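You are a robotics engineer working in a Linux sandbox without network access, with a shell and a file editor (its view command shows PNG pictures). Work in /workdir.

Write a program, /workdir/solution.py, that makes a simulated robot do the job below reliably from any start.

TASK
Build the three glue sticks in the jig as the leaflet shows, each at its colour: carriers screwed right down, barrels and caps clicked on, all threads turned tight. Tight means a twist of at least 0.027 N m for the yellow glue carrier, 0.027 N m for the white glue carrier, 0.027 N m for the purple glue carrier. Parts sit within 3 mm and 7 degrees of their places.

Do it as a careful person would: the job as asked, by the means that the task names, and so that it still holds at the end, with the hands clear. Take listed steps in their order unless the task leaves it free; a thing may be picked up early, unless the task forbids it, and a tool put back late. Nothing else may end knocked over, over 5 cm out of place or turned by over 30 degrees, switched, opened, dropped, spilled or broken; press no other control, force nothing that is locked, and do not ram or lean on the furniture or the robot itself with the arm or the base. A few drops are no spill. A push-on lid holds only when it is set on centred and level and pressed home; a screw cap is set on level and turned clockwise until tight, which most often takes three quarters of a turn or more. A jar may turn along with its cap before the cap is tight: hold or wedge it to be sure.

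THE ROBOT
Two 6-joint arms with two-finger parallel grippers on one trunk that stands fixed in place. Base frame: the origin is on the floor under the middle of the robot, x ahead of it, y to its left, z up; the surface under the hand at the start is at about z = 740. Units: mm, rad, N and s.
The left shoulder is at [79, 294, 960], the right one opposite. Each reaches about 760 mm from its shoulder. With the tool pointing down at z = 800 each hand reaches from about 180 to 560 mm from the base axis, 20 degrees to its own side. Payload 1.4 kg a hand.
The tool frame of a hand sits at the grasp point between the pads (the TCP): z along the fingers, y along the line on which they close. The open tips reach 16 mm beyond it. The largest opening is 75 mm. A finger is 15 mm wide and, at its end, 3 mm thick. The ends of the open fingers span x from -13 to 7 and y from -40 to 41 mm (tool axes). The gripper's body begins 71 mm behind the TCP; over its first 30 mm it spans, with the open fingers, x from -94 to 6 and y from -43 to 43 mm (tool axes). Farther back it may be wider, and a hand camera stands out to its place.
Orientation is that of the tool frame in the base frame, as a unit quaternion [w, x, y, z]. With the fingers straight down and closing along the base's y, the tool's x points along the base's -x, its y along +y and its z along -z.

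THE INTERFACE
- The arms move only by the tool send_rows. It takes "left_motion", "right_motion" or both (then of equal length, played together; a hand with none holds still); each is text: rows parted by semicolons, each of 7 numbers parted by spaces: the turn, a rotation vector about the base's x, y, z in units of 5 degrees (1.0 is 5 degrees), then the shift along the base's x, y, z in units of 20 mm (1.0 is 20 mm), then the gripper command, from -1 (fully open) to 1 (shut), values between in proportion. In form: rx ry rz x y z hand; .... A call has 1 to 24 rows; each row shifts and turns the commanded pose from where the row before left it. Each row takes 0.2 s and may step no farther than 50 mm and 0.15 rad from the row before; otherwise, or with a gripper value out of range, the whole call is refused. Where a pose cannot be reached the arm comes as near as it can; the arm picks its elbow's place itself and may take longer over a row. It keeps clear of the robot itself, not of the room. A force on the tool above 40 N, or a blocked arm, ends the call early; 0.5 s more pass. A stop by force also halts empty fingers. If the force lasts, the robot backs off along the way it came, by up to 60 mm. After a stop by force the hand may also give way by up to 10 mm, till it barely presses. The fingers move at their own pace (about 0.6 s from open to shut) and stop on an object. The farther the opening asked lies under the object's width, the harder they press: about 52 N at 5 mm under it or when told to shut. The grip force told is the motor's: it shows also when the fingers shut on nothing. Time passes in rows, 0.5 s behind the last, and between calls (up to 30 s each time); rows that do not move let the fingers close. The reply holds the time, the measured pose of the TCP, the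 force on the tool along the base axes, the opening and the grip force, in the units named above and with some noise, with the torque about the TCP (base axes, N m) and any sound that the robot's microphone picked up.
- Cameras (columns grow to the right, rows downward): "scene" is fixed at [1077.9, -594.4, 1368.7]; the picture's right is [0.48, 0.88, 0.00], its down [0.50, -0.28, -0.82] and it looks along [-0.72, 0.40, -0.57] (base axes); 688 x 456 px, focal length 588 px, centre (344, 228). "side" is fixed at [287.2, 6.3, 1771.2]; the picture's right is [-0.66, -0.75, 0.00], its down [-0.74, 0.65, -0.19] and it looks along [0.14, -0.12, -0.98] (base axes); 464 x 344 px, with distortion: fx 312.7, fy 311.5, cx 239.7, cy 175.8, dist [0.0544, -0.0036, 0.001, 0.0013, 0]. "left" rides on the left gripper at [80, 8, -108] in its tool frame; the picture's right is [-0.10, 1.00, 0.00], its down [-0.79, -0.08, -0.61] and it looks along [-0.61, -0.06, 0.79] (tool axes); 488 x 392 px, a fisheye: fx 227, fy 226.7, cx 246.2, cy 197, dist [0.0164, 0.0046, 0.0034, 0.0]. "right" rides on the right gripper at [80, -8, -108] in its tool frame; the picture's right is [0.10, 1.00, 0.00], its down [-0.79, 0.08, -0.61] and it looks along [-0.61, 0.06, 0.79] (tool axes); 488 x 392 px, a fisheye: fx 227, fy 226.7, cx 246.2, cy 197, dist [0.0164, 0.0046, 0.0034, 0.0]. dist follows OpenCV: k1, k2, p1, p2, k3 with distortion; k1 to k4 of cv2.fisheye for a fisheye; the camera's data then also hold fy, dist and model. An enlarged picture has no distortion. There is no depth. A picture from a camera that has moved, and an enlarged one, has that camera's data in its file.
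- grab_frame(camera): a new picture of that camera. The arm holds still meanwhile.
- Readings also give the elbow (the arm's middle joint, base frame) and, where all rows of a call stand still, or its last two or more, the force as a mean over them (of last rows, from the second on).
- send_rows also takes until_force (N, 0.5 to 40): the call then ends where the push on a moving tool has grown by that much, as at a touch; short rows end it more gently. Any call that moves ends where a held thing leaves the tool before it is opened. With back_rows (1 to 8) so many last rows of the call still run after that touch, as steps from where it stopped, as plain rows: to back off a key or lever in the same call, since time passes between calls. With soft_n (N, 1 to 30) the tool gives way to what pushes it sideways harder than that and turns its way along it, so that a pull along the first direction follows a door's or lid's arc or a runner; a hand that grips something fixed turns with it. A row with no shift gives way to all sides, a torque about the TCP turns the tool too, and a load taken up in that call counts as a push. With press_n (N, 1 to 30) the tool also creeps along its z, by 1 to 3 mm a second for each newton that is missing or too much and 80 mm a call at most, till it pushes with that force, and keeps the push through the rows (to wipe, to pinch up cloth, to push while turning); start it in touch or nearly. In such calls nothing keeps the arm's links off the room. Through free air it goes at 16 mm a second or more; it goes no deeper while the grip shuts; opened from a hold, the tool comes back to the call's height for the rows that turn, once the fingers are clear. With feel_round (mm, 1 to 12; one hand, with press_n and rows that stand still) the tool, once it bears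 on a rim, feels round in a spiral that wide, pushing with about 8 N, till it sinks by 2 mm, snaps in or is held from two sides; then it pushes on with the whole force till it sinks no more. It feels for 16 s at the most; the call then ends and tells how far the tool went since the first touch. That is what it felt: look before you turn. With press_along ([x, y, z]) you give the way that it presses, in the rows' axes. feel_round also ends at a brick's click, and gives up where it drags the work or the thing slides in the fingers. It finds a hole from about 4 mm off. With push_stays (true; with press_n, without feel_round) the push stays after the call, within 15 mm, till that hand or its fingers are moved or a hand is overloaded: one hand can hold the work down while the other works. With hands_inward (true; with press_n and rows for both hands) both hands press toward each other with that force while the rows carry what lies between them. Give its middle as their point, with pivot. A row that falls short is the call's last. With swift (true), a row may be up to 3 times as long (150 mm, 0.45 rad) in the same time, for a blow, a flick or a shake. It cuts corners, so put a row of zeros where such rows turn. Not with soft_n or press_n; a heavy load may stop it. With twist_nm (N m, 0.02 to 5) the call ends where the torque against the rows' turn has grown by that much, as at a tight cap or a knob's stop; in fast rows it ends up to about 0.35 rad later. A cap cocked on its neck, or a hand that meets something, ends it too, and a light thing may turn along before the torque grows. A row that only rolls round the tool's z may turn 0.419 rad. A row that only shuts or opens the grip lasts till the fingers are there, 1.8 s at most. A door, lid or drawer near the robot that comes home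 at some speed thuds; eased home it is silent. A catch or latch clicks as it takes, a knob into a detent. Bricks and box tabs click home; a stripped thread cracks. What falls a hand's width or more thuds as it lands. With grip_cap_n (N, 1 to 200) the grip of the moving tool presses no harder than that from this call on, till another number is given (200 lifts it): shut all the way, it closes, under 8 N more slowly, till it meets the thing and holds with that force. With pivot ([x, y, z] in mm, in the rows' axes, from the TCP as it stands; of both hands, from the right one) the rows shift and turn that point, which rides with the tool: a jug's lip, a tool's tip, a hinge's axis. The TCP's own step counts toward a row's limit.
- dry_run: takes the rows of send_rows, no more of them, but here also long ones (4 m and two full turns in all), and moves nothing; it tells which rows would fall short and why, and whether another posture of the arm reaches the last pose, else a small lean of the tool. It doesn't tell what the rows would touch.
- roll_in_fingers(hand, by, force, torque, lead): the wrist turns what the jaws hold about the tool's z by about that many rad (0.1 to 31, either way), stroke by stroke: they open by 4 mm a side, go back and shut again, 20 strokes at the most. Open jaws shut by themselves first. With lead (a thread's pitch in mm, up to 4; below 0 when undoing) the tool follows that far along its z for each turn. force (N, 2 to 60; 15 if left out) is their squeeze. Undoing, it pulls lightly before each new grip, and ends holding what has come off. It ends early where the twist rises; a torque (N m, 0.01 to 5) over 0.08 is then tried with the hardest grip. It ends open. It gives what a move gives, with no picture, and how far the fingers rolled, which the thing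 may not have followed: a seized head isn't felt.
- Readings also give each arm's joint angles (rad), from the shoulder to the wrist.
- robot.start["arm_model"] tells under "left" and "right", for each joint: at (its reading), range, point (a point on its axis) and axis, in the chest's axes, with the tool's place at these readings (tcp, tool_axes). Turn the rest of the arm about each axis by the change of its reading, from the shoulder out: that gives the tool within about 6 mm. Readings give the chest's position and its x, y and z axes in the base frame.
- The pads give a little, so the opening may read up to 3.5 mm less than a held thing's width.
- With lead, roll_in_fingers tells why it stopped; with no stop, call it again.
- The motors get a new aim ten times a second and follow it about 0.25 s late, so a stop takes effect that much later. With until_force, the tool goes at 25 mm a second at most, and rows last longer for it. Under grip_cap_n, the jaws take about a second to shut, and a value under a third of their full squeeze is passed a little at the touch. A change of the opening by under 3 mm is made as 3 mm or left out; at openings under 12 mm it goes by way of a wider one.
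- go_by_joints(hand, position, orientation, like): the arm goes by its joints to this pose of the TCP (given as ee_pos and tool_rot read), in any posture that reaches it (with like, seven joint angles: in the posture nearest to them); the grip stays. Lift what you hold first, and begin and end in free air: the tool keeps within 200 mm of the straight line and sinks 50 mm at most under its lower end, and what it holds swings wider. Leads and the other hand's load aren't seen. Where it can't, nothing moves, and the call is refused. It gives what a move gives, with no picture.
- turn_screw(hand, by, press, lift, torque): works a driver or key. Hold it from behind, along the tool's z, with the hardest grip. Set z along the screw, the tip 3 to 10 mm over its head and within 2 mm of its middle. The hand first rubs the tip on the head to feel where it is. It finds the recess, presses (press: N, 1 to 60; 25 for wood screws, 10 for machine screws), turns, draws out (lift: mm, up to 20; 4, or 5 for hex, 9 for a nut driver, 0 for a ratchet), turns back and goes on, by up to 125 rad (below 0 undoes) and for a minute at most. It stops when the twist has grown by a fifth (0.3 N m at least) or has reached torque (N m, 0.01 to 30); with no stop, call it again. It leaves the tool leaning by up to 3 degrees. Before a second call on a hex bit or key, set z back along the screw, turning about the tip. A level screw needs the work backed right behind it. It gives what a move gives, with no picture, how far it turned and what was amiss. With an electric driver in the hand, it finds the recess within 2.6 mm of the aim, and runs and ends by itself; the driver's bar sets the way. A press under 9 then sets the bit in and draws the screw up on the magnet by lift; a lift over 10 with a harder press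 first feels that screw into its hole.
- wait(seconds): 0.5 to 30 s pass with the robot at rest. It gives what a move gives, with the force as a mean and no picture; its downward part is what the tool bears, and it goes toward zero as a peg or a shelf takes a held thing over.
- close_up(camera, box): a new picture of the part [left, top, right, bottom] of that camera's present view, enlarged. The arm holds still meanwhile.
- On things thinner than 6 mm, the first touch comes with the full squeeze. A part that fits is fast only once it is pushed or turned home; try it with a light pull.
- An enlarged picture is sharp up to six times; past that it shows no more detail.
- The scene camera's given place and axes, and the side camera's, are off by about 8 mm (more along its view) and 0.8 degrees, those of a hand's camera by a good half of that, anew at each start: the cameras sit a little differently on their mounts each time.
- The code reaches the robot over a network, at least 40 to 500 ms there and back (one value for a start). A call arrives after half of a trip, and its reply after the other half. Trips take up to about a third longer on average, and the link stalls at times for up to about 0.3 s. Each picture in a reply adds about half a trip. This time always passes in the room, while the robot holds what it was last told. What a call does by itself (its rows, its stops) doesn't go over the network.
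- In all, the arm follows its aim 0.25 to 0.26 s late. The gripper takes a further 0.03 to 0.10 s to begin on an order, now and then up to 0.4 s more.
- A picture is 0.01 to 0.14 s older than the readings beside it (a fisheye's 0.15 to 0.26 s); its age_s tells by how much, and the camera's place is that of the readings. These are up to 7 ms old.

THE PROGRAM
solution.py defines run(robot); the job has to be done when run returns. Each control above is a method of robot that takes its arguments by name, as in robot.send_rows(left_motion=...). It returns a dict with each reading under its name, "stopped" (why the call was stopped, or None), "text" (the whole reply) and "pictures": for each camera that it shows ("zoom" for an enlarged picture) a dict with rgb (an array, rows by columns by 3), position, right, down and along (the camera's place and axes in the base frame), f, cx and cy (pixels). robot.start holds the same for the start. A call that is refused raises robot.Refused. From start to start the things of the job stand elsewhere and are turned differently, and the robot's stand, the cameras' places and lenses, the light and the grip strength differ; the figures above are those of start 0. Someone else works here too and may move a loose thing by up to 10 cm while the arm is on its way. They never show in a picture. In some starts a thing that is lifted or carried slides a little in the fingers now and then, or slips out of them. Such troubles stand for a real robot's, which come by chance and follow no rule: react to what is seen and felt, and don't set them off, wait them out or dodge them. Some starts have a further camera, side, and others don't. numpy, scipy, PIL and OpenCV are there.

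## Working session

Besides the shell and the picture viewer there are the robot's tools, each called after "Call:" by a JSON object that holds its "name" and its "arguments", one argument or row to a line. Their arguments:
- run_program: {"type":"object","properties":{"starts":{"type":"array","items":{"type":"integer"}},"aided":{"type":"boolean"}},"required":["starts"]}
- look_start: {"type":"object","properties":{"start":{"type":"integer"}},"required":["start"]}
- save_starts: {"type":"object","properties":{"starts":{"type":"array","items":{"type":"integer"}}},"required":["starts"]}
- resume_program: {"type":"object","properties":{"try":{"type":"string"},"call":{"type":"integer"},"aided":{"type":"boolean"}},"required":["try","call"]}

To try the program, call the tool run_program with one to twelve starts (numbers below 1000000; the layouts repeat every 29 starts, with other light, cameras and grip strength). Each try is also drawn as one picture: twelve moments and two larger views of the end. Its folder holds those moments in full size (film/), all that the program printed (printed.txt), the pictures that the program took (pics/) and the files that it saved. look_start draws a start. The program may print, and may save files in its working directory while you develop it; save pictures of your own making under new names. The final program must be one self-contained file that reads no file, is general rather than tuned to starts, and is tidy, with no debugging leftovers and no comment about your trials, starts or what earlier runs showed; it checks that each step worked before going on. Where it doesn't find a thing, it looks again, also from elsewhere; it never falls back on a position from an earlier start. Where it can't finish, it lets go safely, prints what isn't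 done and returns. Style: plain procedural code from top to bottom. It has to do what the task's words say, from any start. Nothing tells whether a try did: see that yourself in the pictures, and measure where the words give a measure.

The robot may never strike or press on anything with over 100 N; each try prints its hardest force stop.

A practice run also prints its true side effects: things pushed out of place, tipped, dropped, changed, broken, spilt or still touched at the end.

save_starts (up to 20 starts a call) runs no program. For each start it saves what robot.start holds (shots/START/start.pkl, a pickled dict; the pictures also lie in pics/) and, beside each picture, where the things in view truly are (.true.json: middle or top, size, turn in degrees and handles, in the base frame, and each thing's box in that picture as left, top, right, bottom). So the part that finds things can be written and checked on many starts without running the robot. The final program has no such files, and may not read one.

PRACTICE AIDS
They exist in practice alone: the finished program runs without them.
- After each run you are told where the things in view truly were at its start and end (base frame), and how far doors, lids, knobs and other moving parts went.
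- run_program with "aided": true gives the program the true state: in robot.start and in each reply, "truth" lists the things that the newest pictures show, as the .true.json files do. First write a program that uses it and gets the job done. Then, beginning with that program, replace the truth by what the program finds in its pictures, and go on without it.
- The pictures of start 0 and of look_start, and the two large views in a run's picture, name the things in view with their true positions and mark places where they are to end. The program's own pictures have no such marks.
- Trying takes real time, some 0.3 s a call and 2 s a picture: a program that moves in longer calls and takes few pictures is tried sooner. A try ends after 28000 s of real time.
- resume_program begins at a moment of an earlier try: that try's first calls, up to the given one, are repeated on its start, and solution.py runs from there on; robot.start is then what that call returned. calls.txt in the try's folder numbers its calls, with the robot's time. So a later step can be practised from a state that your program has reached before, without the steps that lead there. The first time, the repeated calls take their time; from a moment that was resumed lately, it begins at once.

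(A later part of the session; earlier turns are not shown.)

Call:
{"name": "run_program", "arguments": {
  "starts": [1],
  "aided": true
}}

```text
start 1: the program ran to its end; ended at 5 s after 8 calls; force stops 0; side effects: none; picture: runs/004_start1/film.png
truly, at the start (base frame, mm): yellow twist knob middle [522.0, 172.0, 774.0], turned -110.0 degrees; yellow glue core middle [571.0, 74.0, 778.0], turned -110.0 degrees; white twist knob middle [496.0, 102.0, 774.0], turned -110.0 degrees; white glue core middle [624.0, 215.0, 778.0], turned -110.0 degrees; purple twist knob middle [549.0, 243.0, 774.0], turned -110.0 degrees; purple glue core middle [597.0, 144.0, 778.0], turned -110.0 degrees; yellow glue carrier middle [421.0, 130.0, 750.0], turned -110.0 degrees; yellow stick barrel middle [539.0, -377.0, 786.0], turned -96.0 degrees; yellow sample cap middle [417.0, -439.0, 758.0], turned -96.0 degrees; white glue carrier middle [448.0, 200.0, 750.0], turned -110.0 degrees; white stick barrel middle [547.0, -302.0, 786.0], turned -96.0 degrees; white sample cap middle [433.0, -290.0, 758.0], turned -96.0 degrees; purple glue carrier middle [474.0, 271.0, 750.0], turned -110.0 degrees; purple stick barrel middle [531.0, -452.0, 786.0], turned -96.0 degrees; purple sample cap middle [425.0, -364.0, 758.0], turned -96.0 degrees; kitting tray middle [480.0, -370.0, 745.0], turned -96.0 degrees
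truly, at the end (base frame, mm): yellow twist knob middle [522.0, 172.0, 774.0], turned -110.0 degrees; yellow glue core middle [571.0, 74.0, 778.0], turned -110.0 degrees; white twist knob middle [496.0, 102.0, 774.0], turned -110.0 degrees; white glue core middle [624.0, 215.0, 778.0], turned -110.0 degrees; purple twist knob middle [549.0, 243.0, 774.0], turned -110.0 degrees; purple glue core middle [597.0, 144.0, 778.0], turned -110.0 degrees; yellow glue carrier middle [421.0, 130.0, 750.0], turned -110.0 degrees; yellow stick barrel middle [539.0, -377.0, 786.0], turned -96.0 degrees; yellow sample cap middle [417.0, -439.0, 758.0], turned -96.0 degrees; white glue carrier middle [448.0, 200.0, 750.0], turned -110.0 degrees; white stick barrel middle [547.0, -302.0, 786.0], turned -96.0 degrees; white sample cap middle [433.0, -290.0, 758.0], turned -96.0 degrees; purple glue carrier middle [474.0, 271.0, 750.0], turned -110.0 degrees; purple stick barrel middle [531.0, -452.0, 786.0], turned -96.0 degrees; purple sample cap middle [425.0, -364.0, 758.0], turned -96.0 degrees; kitting tray middle [480.0, -370.0, 745.0], turned -96.0 degrees
age_s': 0.039} None ['stopped', 'text', '3.04 times; it has an f, cx and cy of its own', 'truth', 'pictures']
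[{'name': 'yellow twist knob', 'centre': [522.0, 172.0, 774.0], 'size': [27.0, 31.0, 61.0], 'yaw': -110.0, 'tilt': 0, 'foot_top_z': [744.0, 805.0]}, {'name': 'yellow glue core', 'centre': [571.0, 74.0, 778.0], 'size': [24.0, 24.0, 68.0], 'yaw': -110.0, 'tilt': 0, 'foot_top_z': [744.0, 812.0]}, {'name': 'white twist knob', 'centre': [496.0, 102.0, 774.0], 'size': [27.0, 31.0, 61.0], 'yaw': -110.0, 'tilt': 0, 'foot_top_z': [744.0, 805.0]}, {'name': 'white glue core', 'centre': [624.0, 215.0, 778.0], 'size': [24.0, 24.0, 68.0], 'yaw': -110.0, 'tilt': 0, 'foot_top_z': [744.0, 812.0]}, {'name': 'purple twist knob', 'centre': [549.0, 243.0, 774.0], 'size': [27.0, 31.0, 61.0], 'yaw': -110.0, 'tilt': 0, 'foot_top_z': [744.0, 805.0]}, {'name': 'purple glue core', 'centre': [597.0, 144.0, 778.0], 'size': [24.0, 24.0, 68.0], 'yaw': -110.0, 'tilt': 0, 'foot_top_z': [744.0, 812.0]}, {'name': 'yellow glue carrier', 'centre': [421.0, 130.0, 750.0], 'size': [25.0, 25.0, 12.0], 'yaw': -110.0, 'tilt': 0, 'foot_top_z': [744.0, 756.0]}, {'name': 'yellow stick barrel', 'centre': [539.0, -377.0, 786.0], 'size': [31.0, 31.0, 84.0], 'yaw': -96.0, 'tilt': 0, 'foot_top_z': [744.0, 828.0]}, {'name': 'yellow sample cap', 'centre': [417.0, -439.0, 758.0], 'size': [33.0, 33.0, 29.0], 'yaw': -96.0, 'tilt': 0, 'foot_top_z': [744.0, 773.0]}, {'name': 'white glue carrier', 'centre': [448.0, 200.0, 750.0], 'size': [25.0, 25.0, 12.0], 'yaw': -110.0, 'tilt': 0, 'foot_top_z': [744.0, 756.0]}, {'name': 'white stick barrel', 'centre': [547.0, -302.0, 786.0], 'size': [31.0, 31.0, 84.0], 'yaw': -96.0, 'tilt': 0, 'foot_top_z': [744.0, 828.0]}, {'name': 'white sample cap', 'centre': [433.0, -290.0, 758.0], 'size': [33.0, 33.0, 29.0], 'yaw': -96.0, 'tilt': 0, 'foot_top_z': [744.0, 773.0]}, {'name': 'purple glue carrier',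 'centre': [474.0, 271.0, 750.0], 'size': [25.0, 25.0, 12.0], 'yaw': -110.0, 'tilt': 0, 'foot_top_z': [744.0, 756.0]}, {'name': 'purple stick barrel', 'centre': [531.0, -452.0, 786.0], 'size': [31.0, 31.0, 84.0], 'yaw': -96.0, 'tilt': 0, 'foot_top_z': [744.0, 828.0]}, {'name': 'purple sample cap', 'centre': [425.0, -364.0, 758.0], 'size': [33.0, 33.0, 29.0], 'yaw': -96.0, 'tilt': 0, 'foot_top_z': [744.0, 773.0]}, {'name': 'kitting tray', 'centre': [480.0, -370.0, 745.0], 'size': [260.0, 250.0, 11.0], 'yaw': -96.0, 'tilt': 0, 'foot_top_z': [740.0, 751.0]}]
['Refused', 'start']
```

```bash
cd /workdir; ls -R runs/004_start1; cut -c1-400 runs/004_start1/printed.txt | head -20; cat runs/004_start1/calls.txt
```

```text
runs/004_start1:
calls.txt
film
film.png
jig.png
leaf.png
leaf1.png
leaf2.png
leaf3.png
leaf_side.png
pics
printed.txt
solution.py
tray.png
tray2.png

runs/004_start1/film:
00_0s.png
01_0s.png
02_0s.png
03_0s.png
04_0s.png
05_0s.png
06_5s.png
07_5s.png
08_5s.png
09_5s.png
10_5s.png
11_5s.png

runs/004_start1/pics:
000_left.json
000_left.png
000_right.json
000_right.png
000_scene.json
000_scene.png
000_side.json
000_side.png
001_zoom.json
001_zoom.png
002_zoom.json
002_zoom.png
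003_zoom.json
003_zoom.png
004_zoom.json
004_zoom.png
005_zoom.json
005_zoom.png
006_zoom.json
006_zoom.png
007_zoom.json
007_zoom.png
008_zoom.json
008_zoom.png
leaf_side (348, 464, 3) {'position': array([ 329. ,  -24. , 1767.6]), 'right': array([-0.0176, -0.9998,  0.    ]), 'down': array([-0.9867,  0.0174, -0.1614]), 'along': array([ 0.1614, -0.0028, -0.9869]), 'f': 791.5, 'cx': 330.2, 'cy': 391.2, 'age_s': 0.03} None ['stopped', 'text', '2.22 times; it has an f, cx and cy of its own', 'truth', 'pictures']
leaf (456, 688, 3) {'position': array([ 338.8, -643.8, 1566.9]), 'right': array([ 0.9574, -0.2887,  0.    ]), 'down': array([-0.2298, -0.762 , -0.6055]), 'along': array([ 0.1748,  0.5797, -0.7959]), 'f': 777.0, 'cx': 60.5, 'cy': 233.5, 'age_s': 0.023} None ['stopped', 'text', '1.82 times; it has an f, cx and cy of its own', 'truth', 'pictures']
leaf1 (456, 688, 3) {'position': array([ 338.8, -643.8, 1566.9]), 'right': array([ 0.9574, -0.2887,  0.    ]), 'down': array([-0.2298, -0.762 , -0.6055]), 'along': array([ 0.1748,  0.5797, -0.7959]), 'f': 1494.3, 'cx': -185.7, 'cy': 449.0, 'age_s': 0.028} None ['stopped', 'text', '3.51 times; it has an f, cx and cy of its own', 'truth', 'pictures']
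leaf2 (456, 688, 3) {'position': array([ 338.8, -643.8, 1566.9]), 'right': array([ 0.9574, -0.2887,  0.    ]), 'down': array([-0.2298, -0.762 , -0.6055]), 'along': array([ 0.1748,  0.5797, -0.7959]), 'f': 1387.5, 'cx': -432.5, 'cy': 286.6, 'age_s': 0.053} None ['stopped', 'text', '3.26 times; it has an f, cx and cy of its own', 'truth', 'pictures']
leaf3 (456, 688, 3) {'position': array([ 338.8, -643.8, 1566.9]), 'right': array([ 0.9574, -0.2887,  0.    ]), 'down': array([-0.2298, -0.762 , -0.6055]), 'along': array([ 0.1748,  0.5797, -0.7959]), 'f': 1387.5, 'cx': -229.3, 'cy': 91.2, 'age_s': 0.031} None ['stopped', 'text', '3.26 times; it has an f, cx and cy of its own', 'truth', 'pictures']
tray (456, 688, 3) {'position': array([ 338.8, -643.8, 1566.9]), 'right': array([ 0.9574, -0.2887,  0.    ]), 'down': array([-0.2298, -0.762 , -0.6055]), 'along': array([ 0.1748,  0.5797, -0.7959]), 'f': 2158.4, 'cx': 440.3, 'cy': 547.2, 'age_s': 0.05} None ['stopped', 'text', '5.07 times; it has an f, cx and cy of its own', 'truth', 'pictures']
jig (456, 688, 3) {'position': array([ 338.8, -643.8, 1566.9]), 'right': array([ 0.9574, -0.2887,  0.    ]), 'down': array([-0.2298, -0.762 , -0.6055]), 'along': array([ 0.1748,  0.5797, -0.7959]), 'f': 2158.4, 'cx': 313.6, 'cy': 141.9, 'age_s': 0.044} None ['stopped', 'text', '5.07 times; it has an f, cx and cy of its own', 'truth', 'pictures']
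tray2 (456, 688, 3) {'position': array([ 338.8, -643.8, 1566.9]), 'right': array([ 0.9574, -0.2887,  0.    ]), 'down': array([-0.2298, -0.762 , -0.6055]), 'along': array([ 0.1748,  0.5797, -0.7959]), 'f': 1295.0, 'cx': 204.2, 'cy': -188.5, 'age_s': 0.039} None ['stopped', 'text', '3.04 times; it has an f, cx and cy of its own', 'truth', 'pictures']
[{'name': 'yellow twist knob', 'centre': [522.0, 172.0, 774.0], 'size': [27.0, 31.0, 61.0], 'yaw': -110.0, 'tilt': 0, 'foot_top_z': [744.0, 805.0]}, {'name': 'yellow glue core', 'centre': [571.0, 74.0, 778.0], 'size': [24.0, 24.0, 68.0], 'yaw': -110.0, 'tilt': 0, 'foot_top_z': [744.0, 812.0]}, {'name': 'white twist knob', 'centre': [496.0, 102.0, 774.0], 'size': [27.0, 31.0, 61.0], 'yaw': -110.0, 
['Refused', 'start']
1 0.2 s close_up
2 0.7 s close_up
3 1.3 s close_up
4 1.9 s close_up
5 2.5 s close_up
6 3.2 s close_up
7 3.9 s close_up
8 4.5 s close_up
```

View /workdir/runs/004_start1/leaf.png

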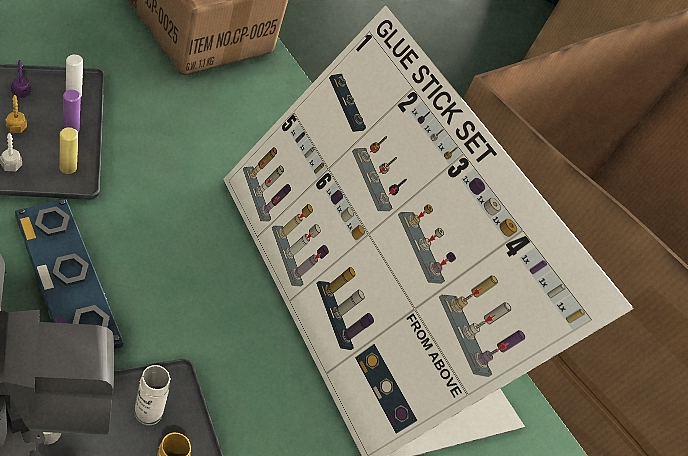

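View /workdir/runs/004_start1/tray.png

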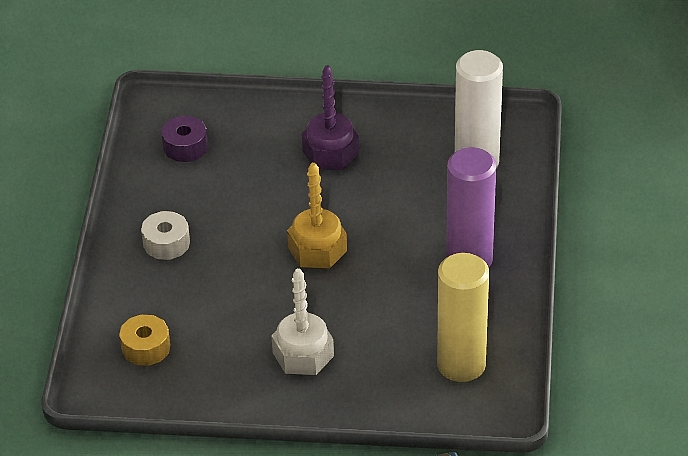

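View /workdir/runs/004_start1/jig.png

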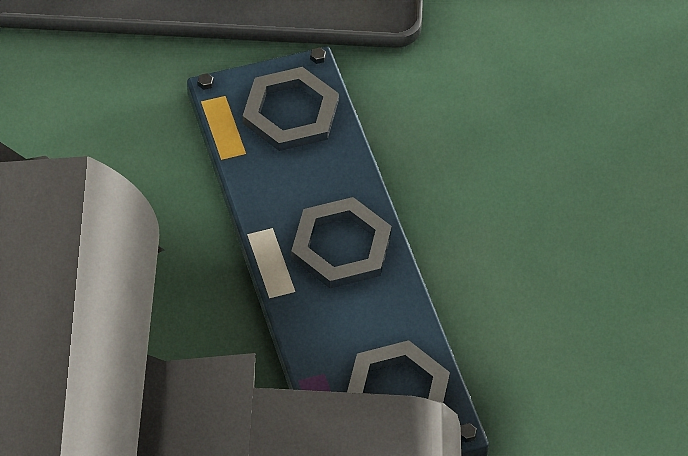

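View /workdir/runs/004_start1/tray2.png

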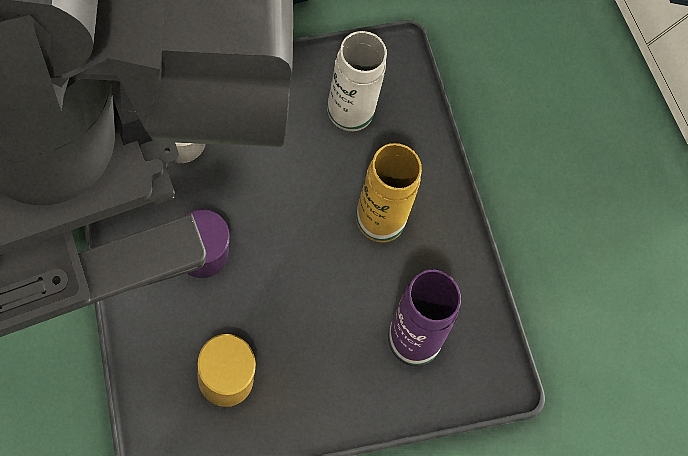

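```bash
cd /workdir; python3 - <<'E'
import pickle,numpy as np
from PIL import Image
ims=[pickle.load(open(f'shots/{s}/start.pkl','rb'))['pictures']['scene']['rgb'] for s in (21,28,13,17)]
Image.fromarray(np.vstack([np.hstack(ims[:2]),np.hstack(ims[2:])])).save('my/a.png')
E
```

```text
(no output)
```

View /workdir/my/a.png

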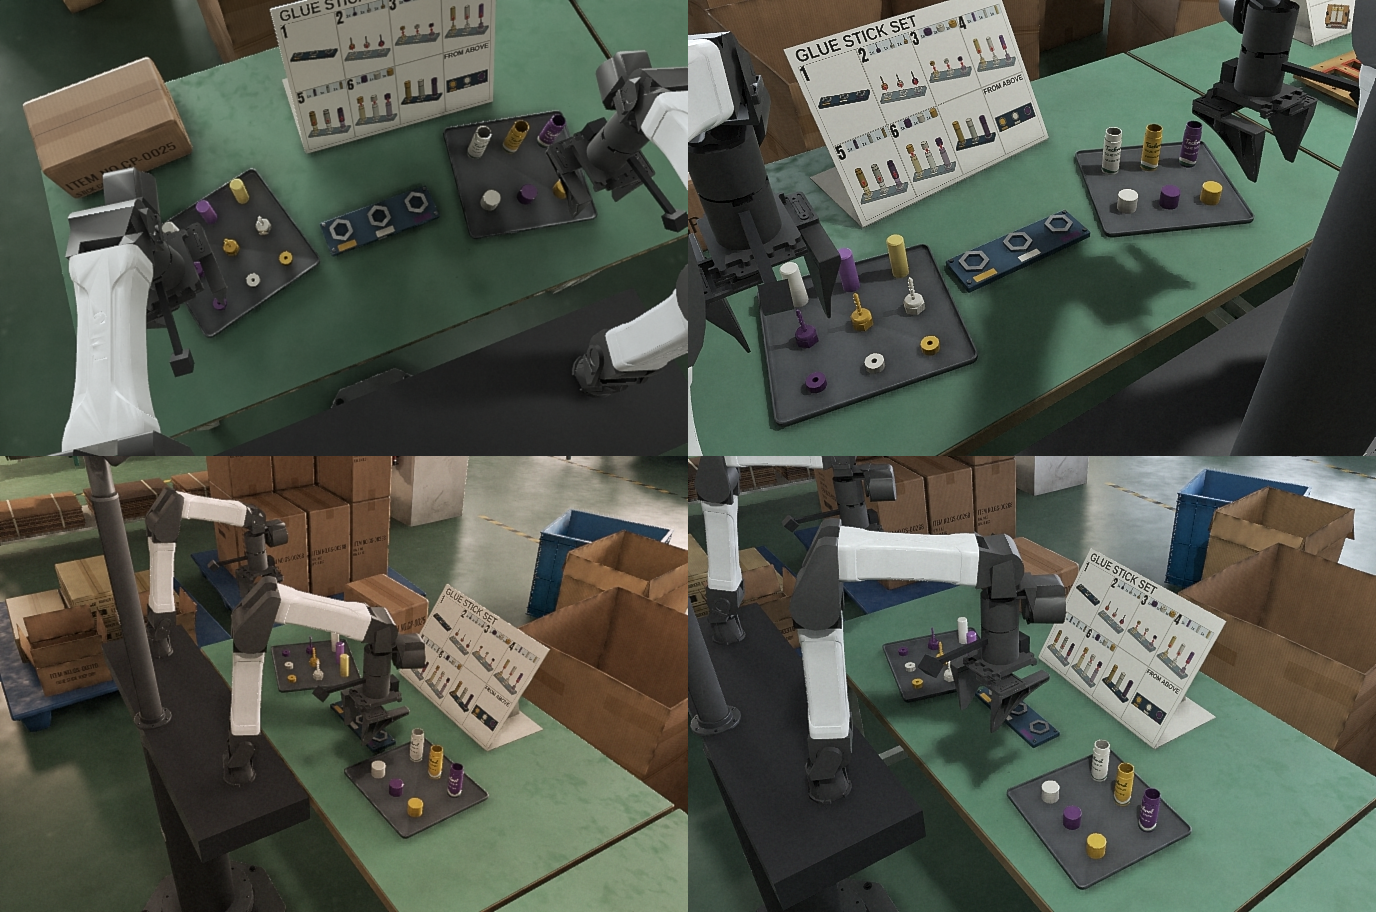

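```bash
cd /workdir; cat > solution.py <<'E'
import numpy as np
from PIL import Image
def run(robot):
    ims=[]
    def z(cam,box,name):
        r=robot.close_up(camera=cam,box=box)
        p=r['pictures']['zoom']
        ims.append(p['rgb'])
    z('scene',[160,30,275,106],'leaf')
    z('scene',[225,10,340,86],'leaf1')
    z('scene',[140,130,255,206],'leaf2')
    z('scene',[235,90,350,166],'leaf3')
    Image.fromarray(np.vstack([np.hstack(ims[:2]),np.hstack(ims[2:])])).save('leaf.png')
    ims.clear()
    z('scene',[140,275,255,351],'leaf')
    z('scene',[255,215,370,291],'leaf1')
    z('scene',[410,110,525,186],'leaf2')
    z('scene',[420,160,535,236],'leaf3')
    Image.fromarray(np.vstack([np.hstack(ims[:2]),np.hstack(ims[2:])])).save('parts.png')
E
```

```text
(no output)
```

Call:
{"name": "run_program", "arguments": {
  "starts": [28]
}}

```text
start 28: the program ran to its end; ended at 3 s after 8 calls; force stops 0; side effects: none; picture: runs/005_start28/film.png
truly, at the start (base frame, mm): yellow twist knob middle [506.0, 68.0, 774.0], turned -101.0 degrees; yellow glue core middle [571.0, -20.0, 778.0], turned -101.0 degrees; white twist knob middle [493.0, -5.0, 774.0], turned -101.0 degrees; white glue core middle [599.0, 127.0, 778.0], turned -101.0 degrees; purple twist knob middle [520.0, 142.0, 774.0], turned -101.0 degrees; purple glue core middle [585.0, 54.0, 778.0], turned -101.0 degrees; yellow glue carrier middle [414.0, 9.0, 750.0], turned -101.0 degrees; yellow stick barrel middle [573.0, -528.0, 786.0], turned -115.0 degrees; yellow sample cap middle [437.0, -548.0, 758.0], turned -115.0 degrees; white glue carrier middle [428.0, 83.0, 750.0], turned -101.0 degrees; white stick barrel middle [605.0, -460.0, 786.0], turned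 -115.0 degrees; white sample cap middle [501.0, -412.0, 758.0], turned -115.0 degrees; purple glue carrier middle [441.0, 157.0, 750.0], turned -101.0 degrees; purple stick barrel middle [541.0, -596.0, 786.0], turned -115.0 degrees; purple sample cap middle [469.0, -480.0, 758.0], turned -115.0 degrees; kitting tray middle [506.0, 68.0, 745.0], turned -101.0 degrees
truly, at the end (base frame, mm): yellow twist knob middle [506.0, 68.0, 774.0], turned -101.0 degrees; yellow glue core middle [571.0, -20.0, 778.0], turned -101.0 degrees; white twist knob middle [493.0, -5.0, 774.0], turned -101.0 degrees; white glue core middle [599.0, 127.0, 778.0], turned -101.0 degrees; purple twist knob middle [520.0, 142.0, 774.0], turned -101.0 degrees; purple glue core middle [585.0, 54.0, 778.0], turned -101.0 degrees; yellow glue carrier middle [414.0, 9.0, 750.0], turned -101.0 degrees; yellow stick barrel middle [573.0, -528.0, 786.0], turned -115.0 degrees; yellow sample cap middle [437.0, -548.0, 758.0], turned -115.0 degrees; white glue carrier middle [428.0, 83.0, 750.0], turned -101.0 degrees; white stick barrel middle [605.0, -460.0, 786.0], turned -115.0 degrees; white sample cap middle [501.0, -412.0, 758.0], turned -115.0 degrees; purple glue carrier middle [441.0, 157.0, 750.0], turned -101.0 degrees; purple stick barrel middle [541.0, -596.0, 786.0], turned -115.0 degrees; purple sample cap middle [469.0, -480.0, 758.0], turned -115.0 degrees; kitting tray middle [506.0, 68.0, 745.0], turned -101.0 degrees
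```

View /workdir/runs/005_start28/leaf.png

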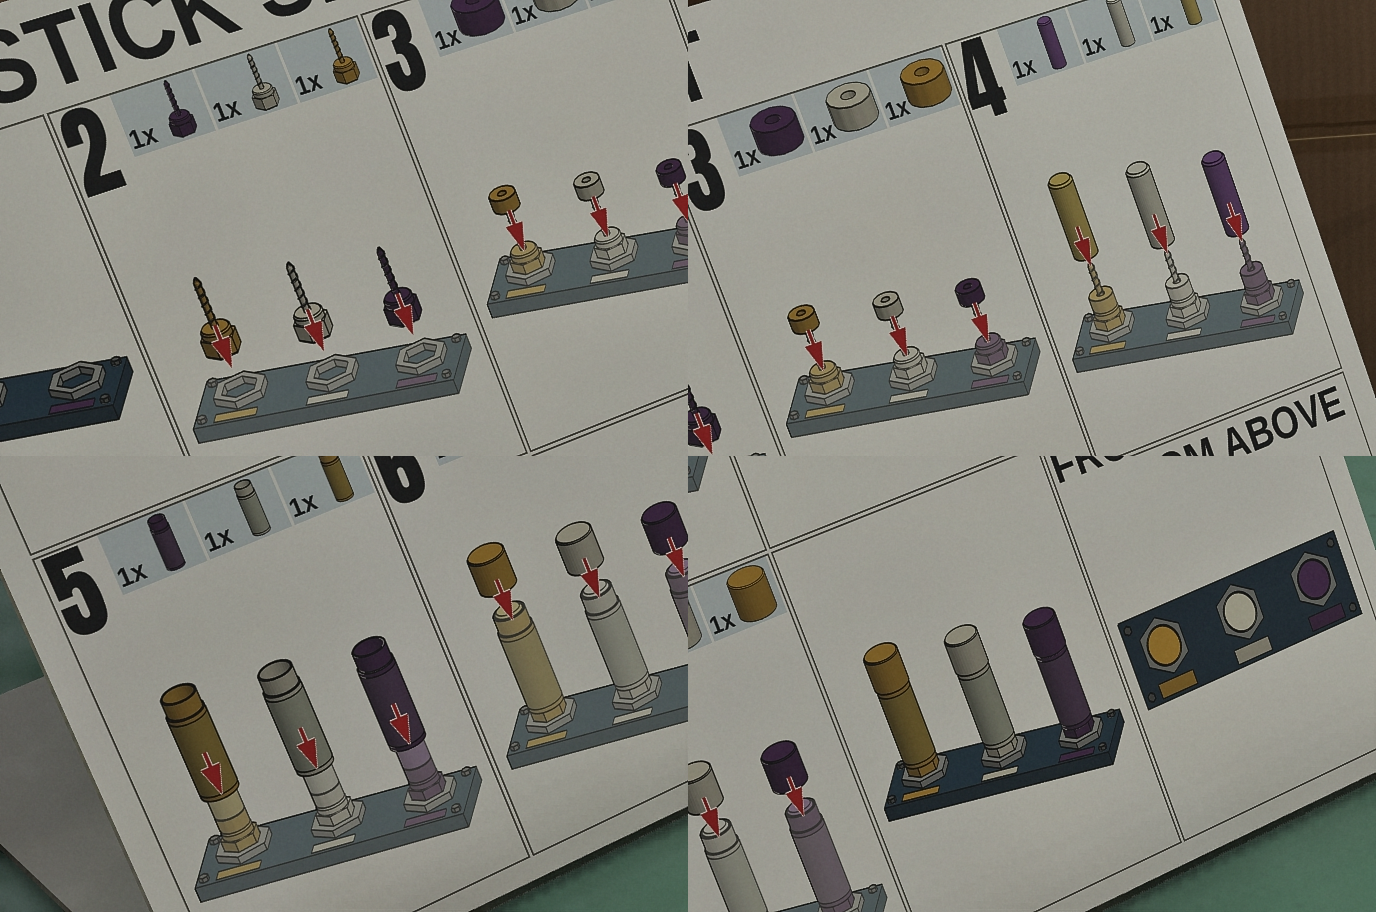

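View /workdir/runs/005_start28/parts.png

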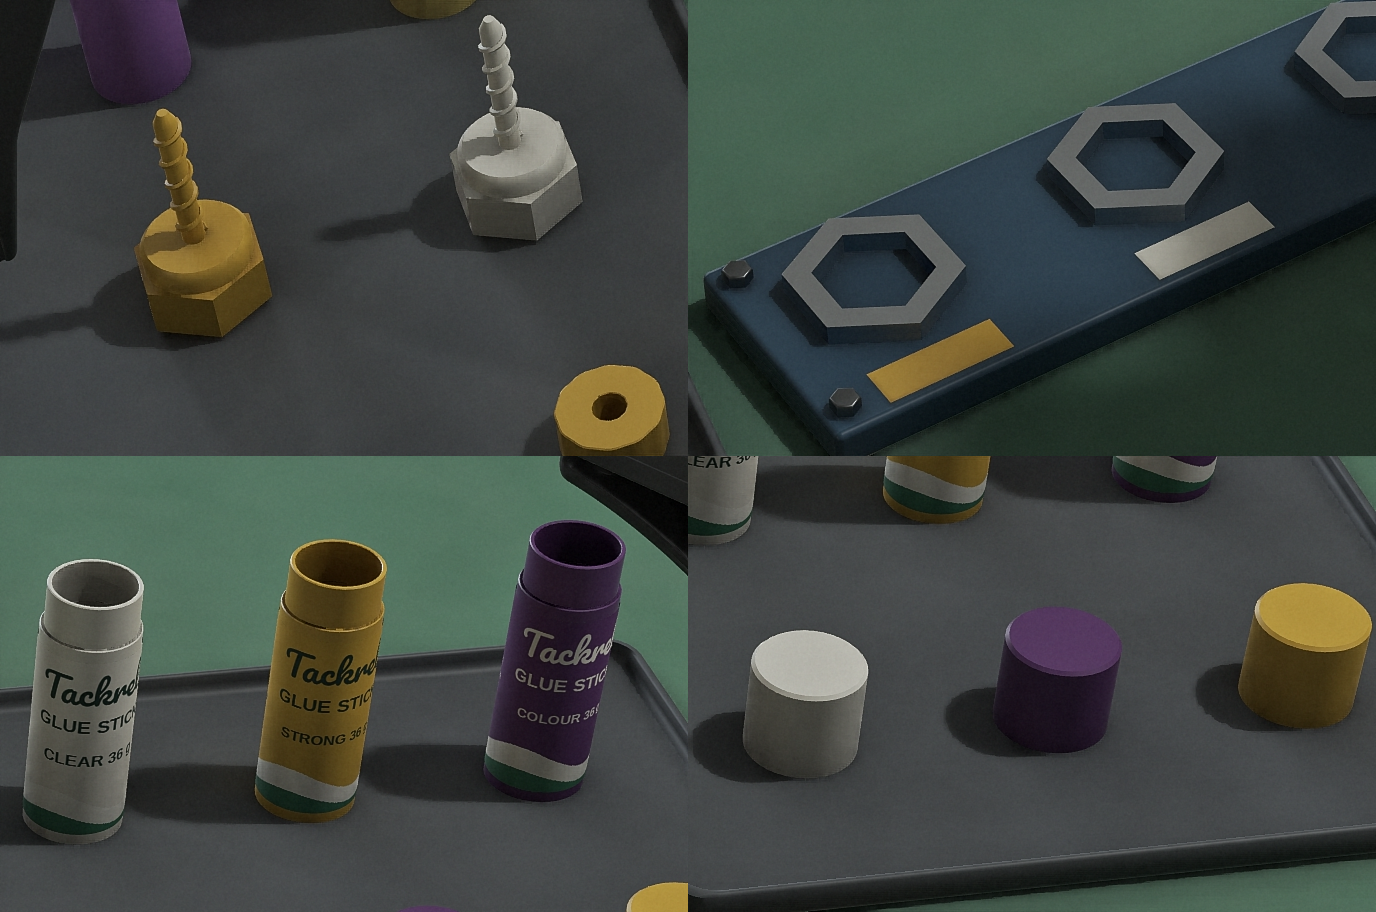

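```bash
cd /workdir; cat > my/kin.py <<'E'
import numpy as np
from scipy.spatial.transform import Rotation as Rot
def rv(v): return Rot.from_rotvec(v).as_matrix()
def logR(R): return Rot.from_matrix(R).as_rotvec()
def quat(q): return Rot.from_quat([q[1],q[2],q[3],q[0]]).as_matrix()
USED=[0,1,3,4,5,6]
def fk(m,q,chest=np.array([0,0,960.])):
    R=np.eye(3); t=np.zeros(3); axes=[]; pts=[]
    for i in USED:
        a=np.array(m['axis'][i]); a=a/np.linalg.norm(a); p=np.array(m['point'][i])
        axes.append(R@a); pts.append(R@p+t+chest)
        Ri=rv(a*(q[i]-m['at'][i]))
        t=t+R@(p-Ri@p); R=R@Ri
    return R@np.array(m['tcp'])+t+chest, R@np.array(m['tool_axes']).T, np.array(axes), np.array(pts)
def ik(m,p,R,q0=None):
    q=np.array(m['at'] if q0 is None else q0,float); rng=np.array(m['range'])
    for it in range(60):
        P,Q,A,T=fk(m,q)
        e=np.r_[(p-P)/200,logR(R@Q.T)]
        if np.linalg.norm(e)<1e-4: break
        J=np.vstack([np.cross(A,P-T).T/200,A.T])
        d=J.T@np.linalg.solve(J@J.T+1e-3*np.eye(6),e)
        d*=min(1,0.4/np.abs(d).max())
        q[USED]+=d; q=np.clip(q,rng[:,0],rng[:,1])
    return q,np.linalg.norm(e)
DOWN=np.diag([-1.,1,-1])
def tool(yaw,pitch): return rv([0,0,yaw])@rv([0,-pitch,0])@DOWN
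E
python3 - <<'E'
import sys; sys.path.insert(0,'my')
from kin import *
import pickle,json,glob
np.set_printoptions(precision=2,suppress=True,linewidth=200)
d=pickle.load(open('shots/0/start.pkl','rb'))
m=d['arm_model']['right']
P,Q,A,T=fk(m,[0,0,0,np.pi/2,np.pi/2,np.pi/2,0]); print(P,Q,A,T,sep='\n')
for z in (770,800,850,900,950):
  for pitch in (0,10,20,30,45):
    for r in range(300,760,5):
        q,e=ik(m,np.array([60+r,-300,z]),tool(0,np.radians(pitch)))
        if e>1e-3: break
        ql=q
    print(z,pitch,r-5,ql)
for s in range(29):
    T={}
    for f in glob.glob(f'shots/{s}/pics/*.true.json'):
        for t in json.load(open(f))['things']: T[t['name']]=np.array(t['centre'][:2])
    L=np.array([60,300]);R=np.array([60,-300])
    out=[]
    for k in ('twist knob','glue carrier','glue core','stick barrel','sample cap'):
        out.append(' '.join('%3d/%3d'%(np.linalg.norm(T[c+' '+k]-L),np.linalg.norm(T[c+' '+k]-R)) if k in('twist knob','glue carrier','glue core') else '%3d'%np.linalg.norm(T[c+' '+k]-R) for c in ('yellow','white','purple')))
    print(s,' | '.join(out))
E
```

```text
[ 280.98 -299.93 1043.75]
[[-1.  0.  0.]
 [ 0.  1.  0.]
 [ 0.  0. -1.]]
[[ 0.  0.  1.]
 [-0.  1.  0.]
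 [-0.  1.  0.]
 [-0.  1.  0.]
 [-1. -0. -0.]
 [ 0.  0. -1.]]
[[  60.   -300.    919.1 ]
 [  80.04 -299.94  960.  ]
 [  79.98 -299.95 1223.96]
 [ 325.02 -299.94 1284.05]
 [ 364.45 -299.97 1210.05]
 [ 325.01 -300.   1174.75]]
770 0 490 [-0.    1.47  0.    0.24  1.43  1.57 -0.  ]
770 10 530 [-0.    1.38  0.    0.41  1.18  1.57 -0.  ]
770 20 570 [-0.    1.34  0.    0.51  0.94  1.57 -0.  ]
770 30 615 [-0.    1.41  0.    0.41  0.8   1.57 -0.  ]
770 45 675 [-0.    1.55  0.    0.24  0.57  1.57 -0.  ]
800 0 485 [-0.    1.35  0.    0.36  1.42  1.57 -0.  ]
800 10 525 [-0.    1.31  0.    0.45  1.22  1.57 -0.  ]
800 20 570 [-0.    1.36  0.    0.35  1.08  1.57 -0.  ]
800 30 610 [-0.    1.32  0.    0.47  0.82  1.57 -0.  ]
800 45 670 [-0.    1.38  0.    0.47  0.51  1.57 -0.  ]
850 0 470 [-0.    1.17  0.    0.53  1.44  1.57 -0.  ]
850 10 515 [-0.    1.22  0.    0.41  1.33  1.57 -0.  ]
850 20 560 [-0.    1.28  0.    0.3   1.21  1.57 -0.  ]
850 30 600 [-0.    1.21  0.    0.49  0.92  1.57 -0.  ]
850 45 665 [-0.    1.31  0.    0.42  0.63  1.57 -0.  ]
900 0 450 [-0.    1.02  0.    0.62  1.5   1.57 -0.  ]
900 10 500 [-0.    1.16  0.    0.34  1.47  1.57 -0.  ]
900 20 540 [-0.    1.09  0.    0.49  1.21  1.57 -0.  ]
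900 30 585 [-0.    1.11  0.    0.5   1.01  1.57 -0.  ]
900 45 655 [-0.    1.25  0.    0.32  0.78  1.57 -0.  ]
950 0 415 [-0.    0.81  0.    0.81  1.52  1.57 -0.  ]
950 10 475 [-0.    0.99  0.    0.46  1.52  1.57 -0.  ]
950 20 520 [-0.    1.01  0.    0.43  1.35  1.57 -0.  ]
950 30 565 [-0.    1.01  0.    0.48  1.13  1.57 -0.  ]
950 45 635 [-0.    1.08  0.    0.46  0.81  1.57 -0.  ]
0 471/562 486/496 468/629 | 409/460 391/530 388/603 | 563/540 549/665 550/601 | 507 489 533 | 431 376 398
1 479/660 478/593 492/730 | 399/561 400/632 415/705 | 558/633 570/763 559/696 | 485 487 494 | 383 373 370
2 354/576 412/543 305/617 | 370/470 304/509 246/555 | 464/616 373/683 415/646 | 411 416 420 | 308 303 296
3 488/519 548/495 433/553 | 507/419 441/447 380/485 | 597/572 494/624 542/594 | 552 535 578 | 475 421 443
4 341/579 398/545 293/622 | 355/474 291/513 232/560 | 451/619 362/687 402/650 | 429 404 465 | 373 294 327
5 354/594 412/566 302/630 | 373/491 306/523 245/564 | 463/642 368/699 411/667 | 398 407 404 | 291 295 283
6 429/631 432/563 437/701 | 353/533 349/605 360/678 | 512/601 516/732 509/666 | 492 463 531 | 440 356 393
7 470/596 494/538 458/658 | 420/489 392/552 378/619 | 568/593 538/705 548/647 | 571 589 563 | 449 480 459
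8 450/642 486/597 425/691 | 422/532 379/582 347/635 | 555/665 502/751 524/705 | 486 485 499 | 388 371 372
9 346/580 371/515 336/648 | 301/478 269/548 256/618 | 445/562 416/685 424/621 | 425 397 465 | 377 290 328
10 534/553 551/491 528/618 | 475/448 455/515 448/584 | 628/542 608/659 613/599 | 571 542 610 | 517 435 471
11 448/678 449/612 459/746 | 371/577 368/647 382/718 | 530/655 537/782 528/717 | 522 508 545 | 440 394 411
12 297/570 325/503 287/640 | 257/471 221/543 206/615 | 398/545 366/673 375/608 | 403 387 433 | 335 273 296
13 448/646 450/578 458/715 | 370/548 367/619 380/691 | 530/617 537/748 528/681 | 466 452 492 | 389 338 357
14 497/674 496/608 509/742 | 416/573 417/643 430/714 | 576/650 586/777 576/713 | 527 504 560 | 462 393 422
15 473/656 503/609 454/708 | 434/546 398/599 375/656 | 575/674 533/765 549/717 | 517 497 546 | 446 385 410
16 551/551 588/507 521/602 | 523/442 480/492 447/548 | 657/576 598/661 623/615 | 530 475 589 | 532 401 465
17 478/565 501/506 467/630 | 427/460 401/525 386/593 | 576/559 546/673 556/615 | 521 499 552 | 454 388 415
18 425/611 453/555 409/671 | 383/502 349/563 329/628 | 526/614 488/720 502/665 | 518 487 558 | 468 381 420
19 427/617 452/559 414/678 | 380/508 350/571 334/637 | 526/616 494/725 505/669 | 480 474 496 | 388 360 366
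20 364/615 381/550 362/682 | 307/513 285/582 282/653 | 458/595 442/719 443/656 | 415 408 435 | 329 293 302
21 465/669 505/631 435/712 | 442/562 397/603 361/651 | 572/704 511/777 538/738 | 473 474 482 | 370 360 358
22 495/567 531/518 470/622 | 465/459 425/513 394/572 | 600/584 547/677 569/628 | 494 458 538 | 456 356 402
23 446/584 483/535 420/640 | 418/475 375/530 344/590 | 551/599 498/694 519/644 | 532 528 547 | 437 413 418
24 463/581 478/517 458/648 | 403/477 384/547 378/618 | 555/564 539/686 541/624 | 520 502 547 | 445 389 412
25 469/565 531/549 411/590 | 493/470 426/489 361/518 | 577/628 469/665 520/642 | 568 547 598 | 498 436 462
26 489/579 541/550 443/616 | 490/475 431/508 378/550 | 598/625 511/684 551/651 | 543 491 600 | 538 411 473
27 404/619 441/572 377/672 | 378/510 333/563 300/621 | 509/638 454/729 477/681 | 501 498 515 | 405 383 387
28 502/578 529/523 486/637 | 458/469 427/531 406/594 | 602/582 566/687 579/633 | 561 568 564 | 451 455 446
```

```bash
cd /workdir; cat > my/cam.py <<'E'
import numpy as np, cv2
def project(c,P):
    P=np.asarray(P,float); d=P-c['position']
    x=d@c['right']; y=d@c['down']; z=d@c['along']
    fy=c.get('fy',c['f'])
    if c.get('model')=='fisheye':
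        r=np.hypot(x,y)+1e-9; t=np.arctan2(r,z); k=c['dist']
        td=t*(1+k[0]*t**2+k[1]*t**4+k[2]*t**6+k[3]*t**8)
        u,v=x/r*td,y/r*td
    else:
        u,v=x/z,y/z
        if 'dist' in c:
            k1,k2,p1,p2,k3=c['dist']; r2=u*u+v*v; g=1+k1*r2+k2*r2**2+k3*r2**3
            u,v=u*g+2*p1*u*v+p2*(r2+2*u*u),v*g+p1*(r2+2*v*v)+2*p2*u*v
    return np.stack([c['cx']+c['f']*u,c['cy']+fy*v],-1)
def ortho(c,z,x0=200,x1=800,y0=-750,y1=450,res=2):
    X,Y=np.meshgrid(np.arange(x1,x0,-res),np.arange(y1,y0,-res),indexing='ij')
    uv=project(c,np.stack([X,Y,np.full(X.shape,z)],-1)).astype(np.float32)-0.5
    return cv2.remap(c['rgb'],uv[...,0],uv[...,1],cv2.INTER_LINEAR)
E
python3 - <<'E'
import sys; sys.path.insert(0,'my')
from cam import *
import pickle
from PIL import Image
ims=[]
for s in range(29):
    d=pickle.load(open(f'shots/{s}/start.pkl','rb'))
    im=ortho(d['pictures']['side'],755,res=2.5)
    for b,col in (((60,300),(255,0,0)),((60,-300),(0,255,255))):
        for r in (485,610):
            cv2.circle(im,(int((450-b[1])/2.5),int((800-b[0])/2.5)),int(r/2.5),col,1)
    cv2.putText(im,str(s),(5,25),0,0.9,(255,0,0),2)
    ims.append(im)
while len(ims)%4: ims.append(np.zeros_like(ims[0]))
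Image.fromarray(np.vstack([np.hstack(ims[i:i+4]) for i in range(0,len(ims),4)])).save('my/a.png')
E
```

```text
(no output)
```

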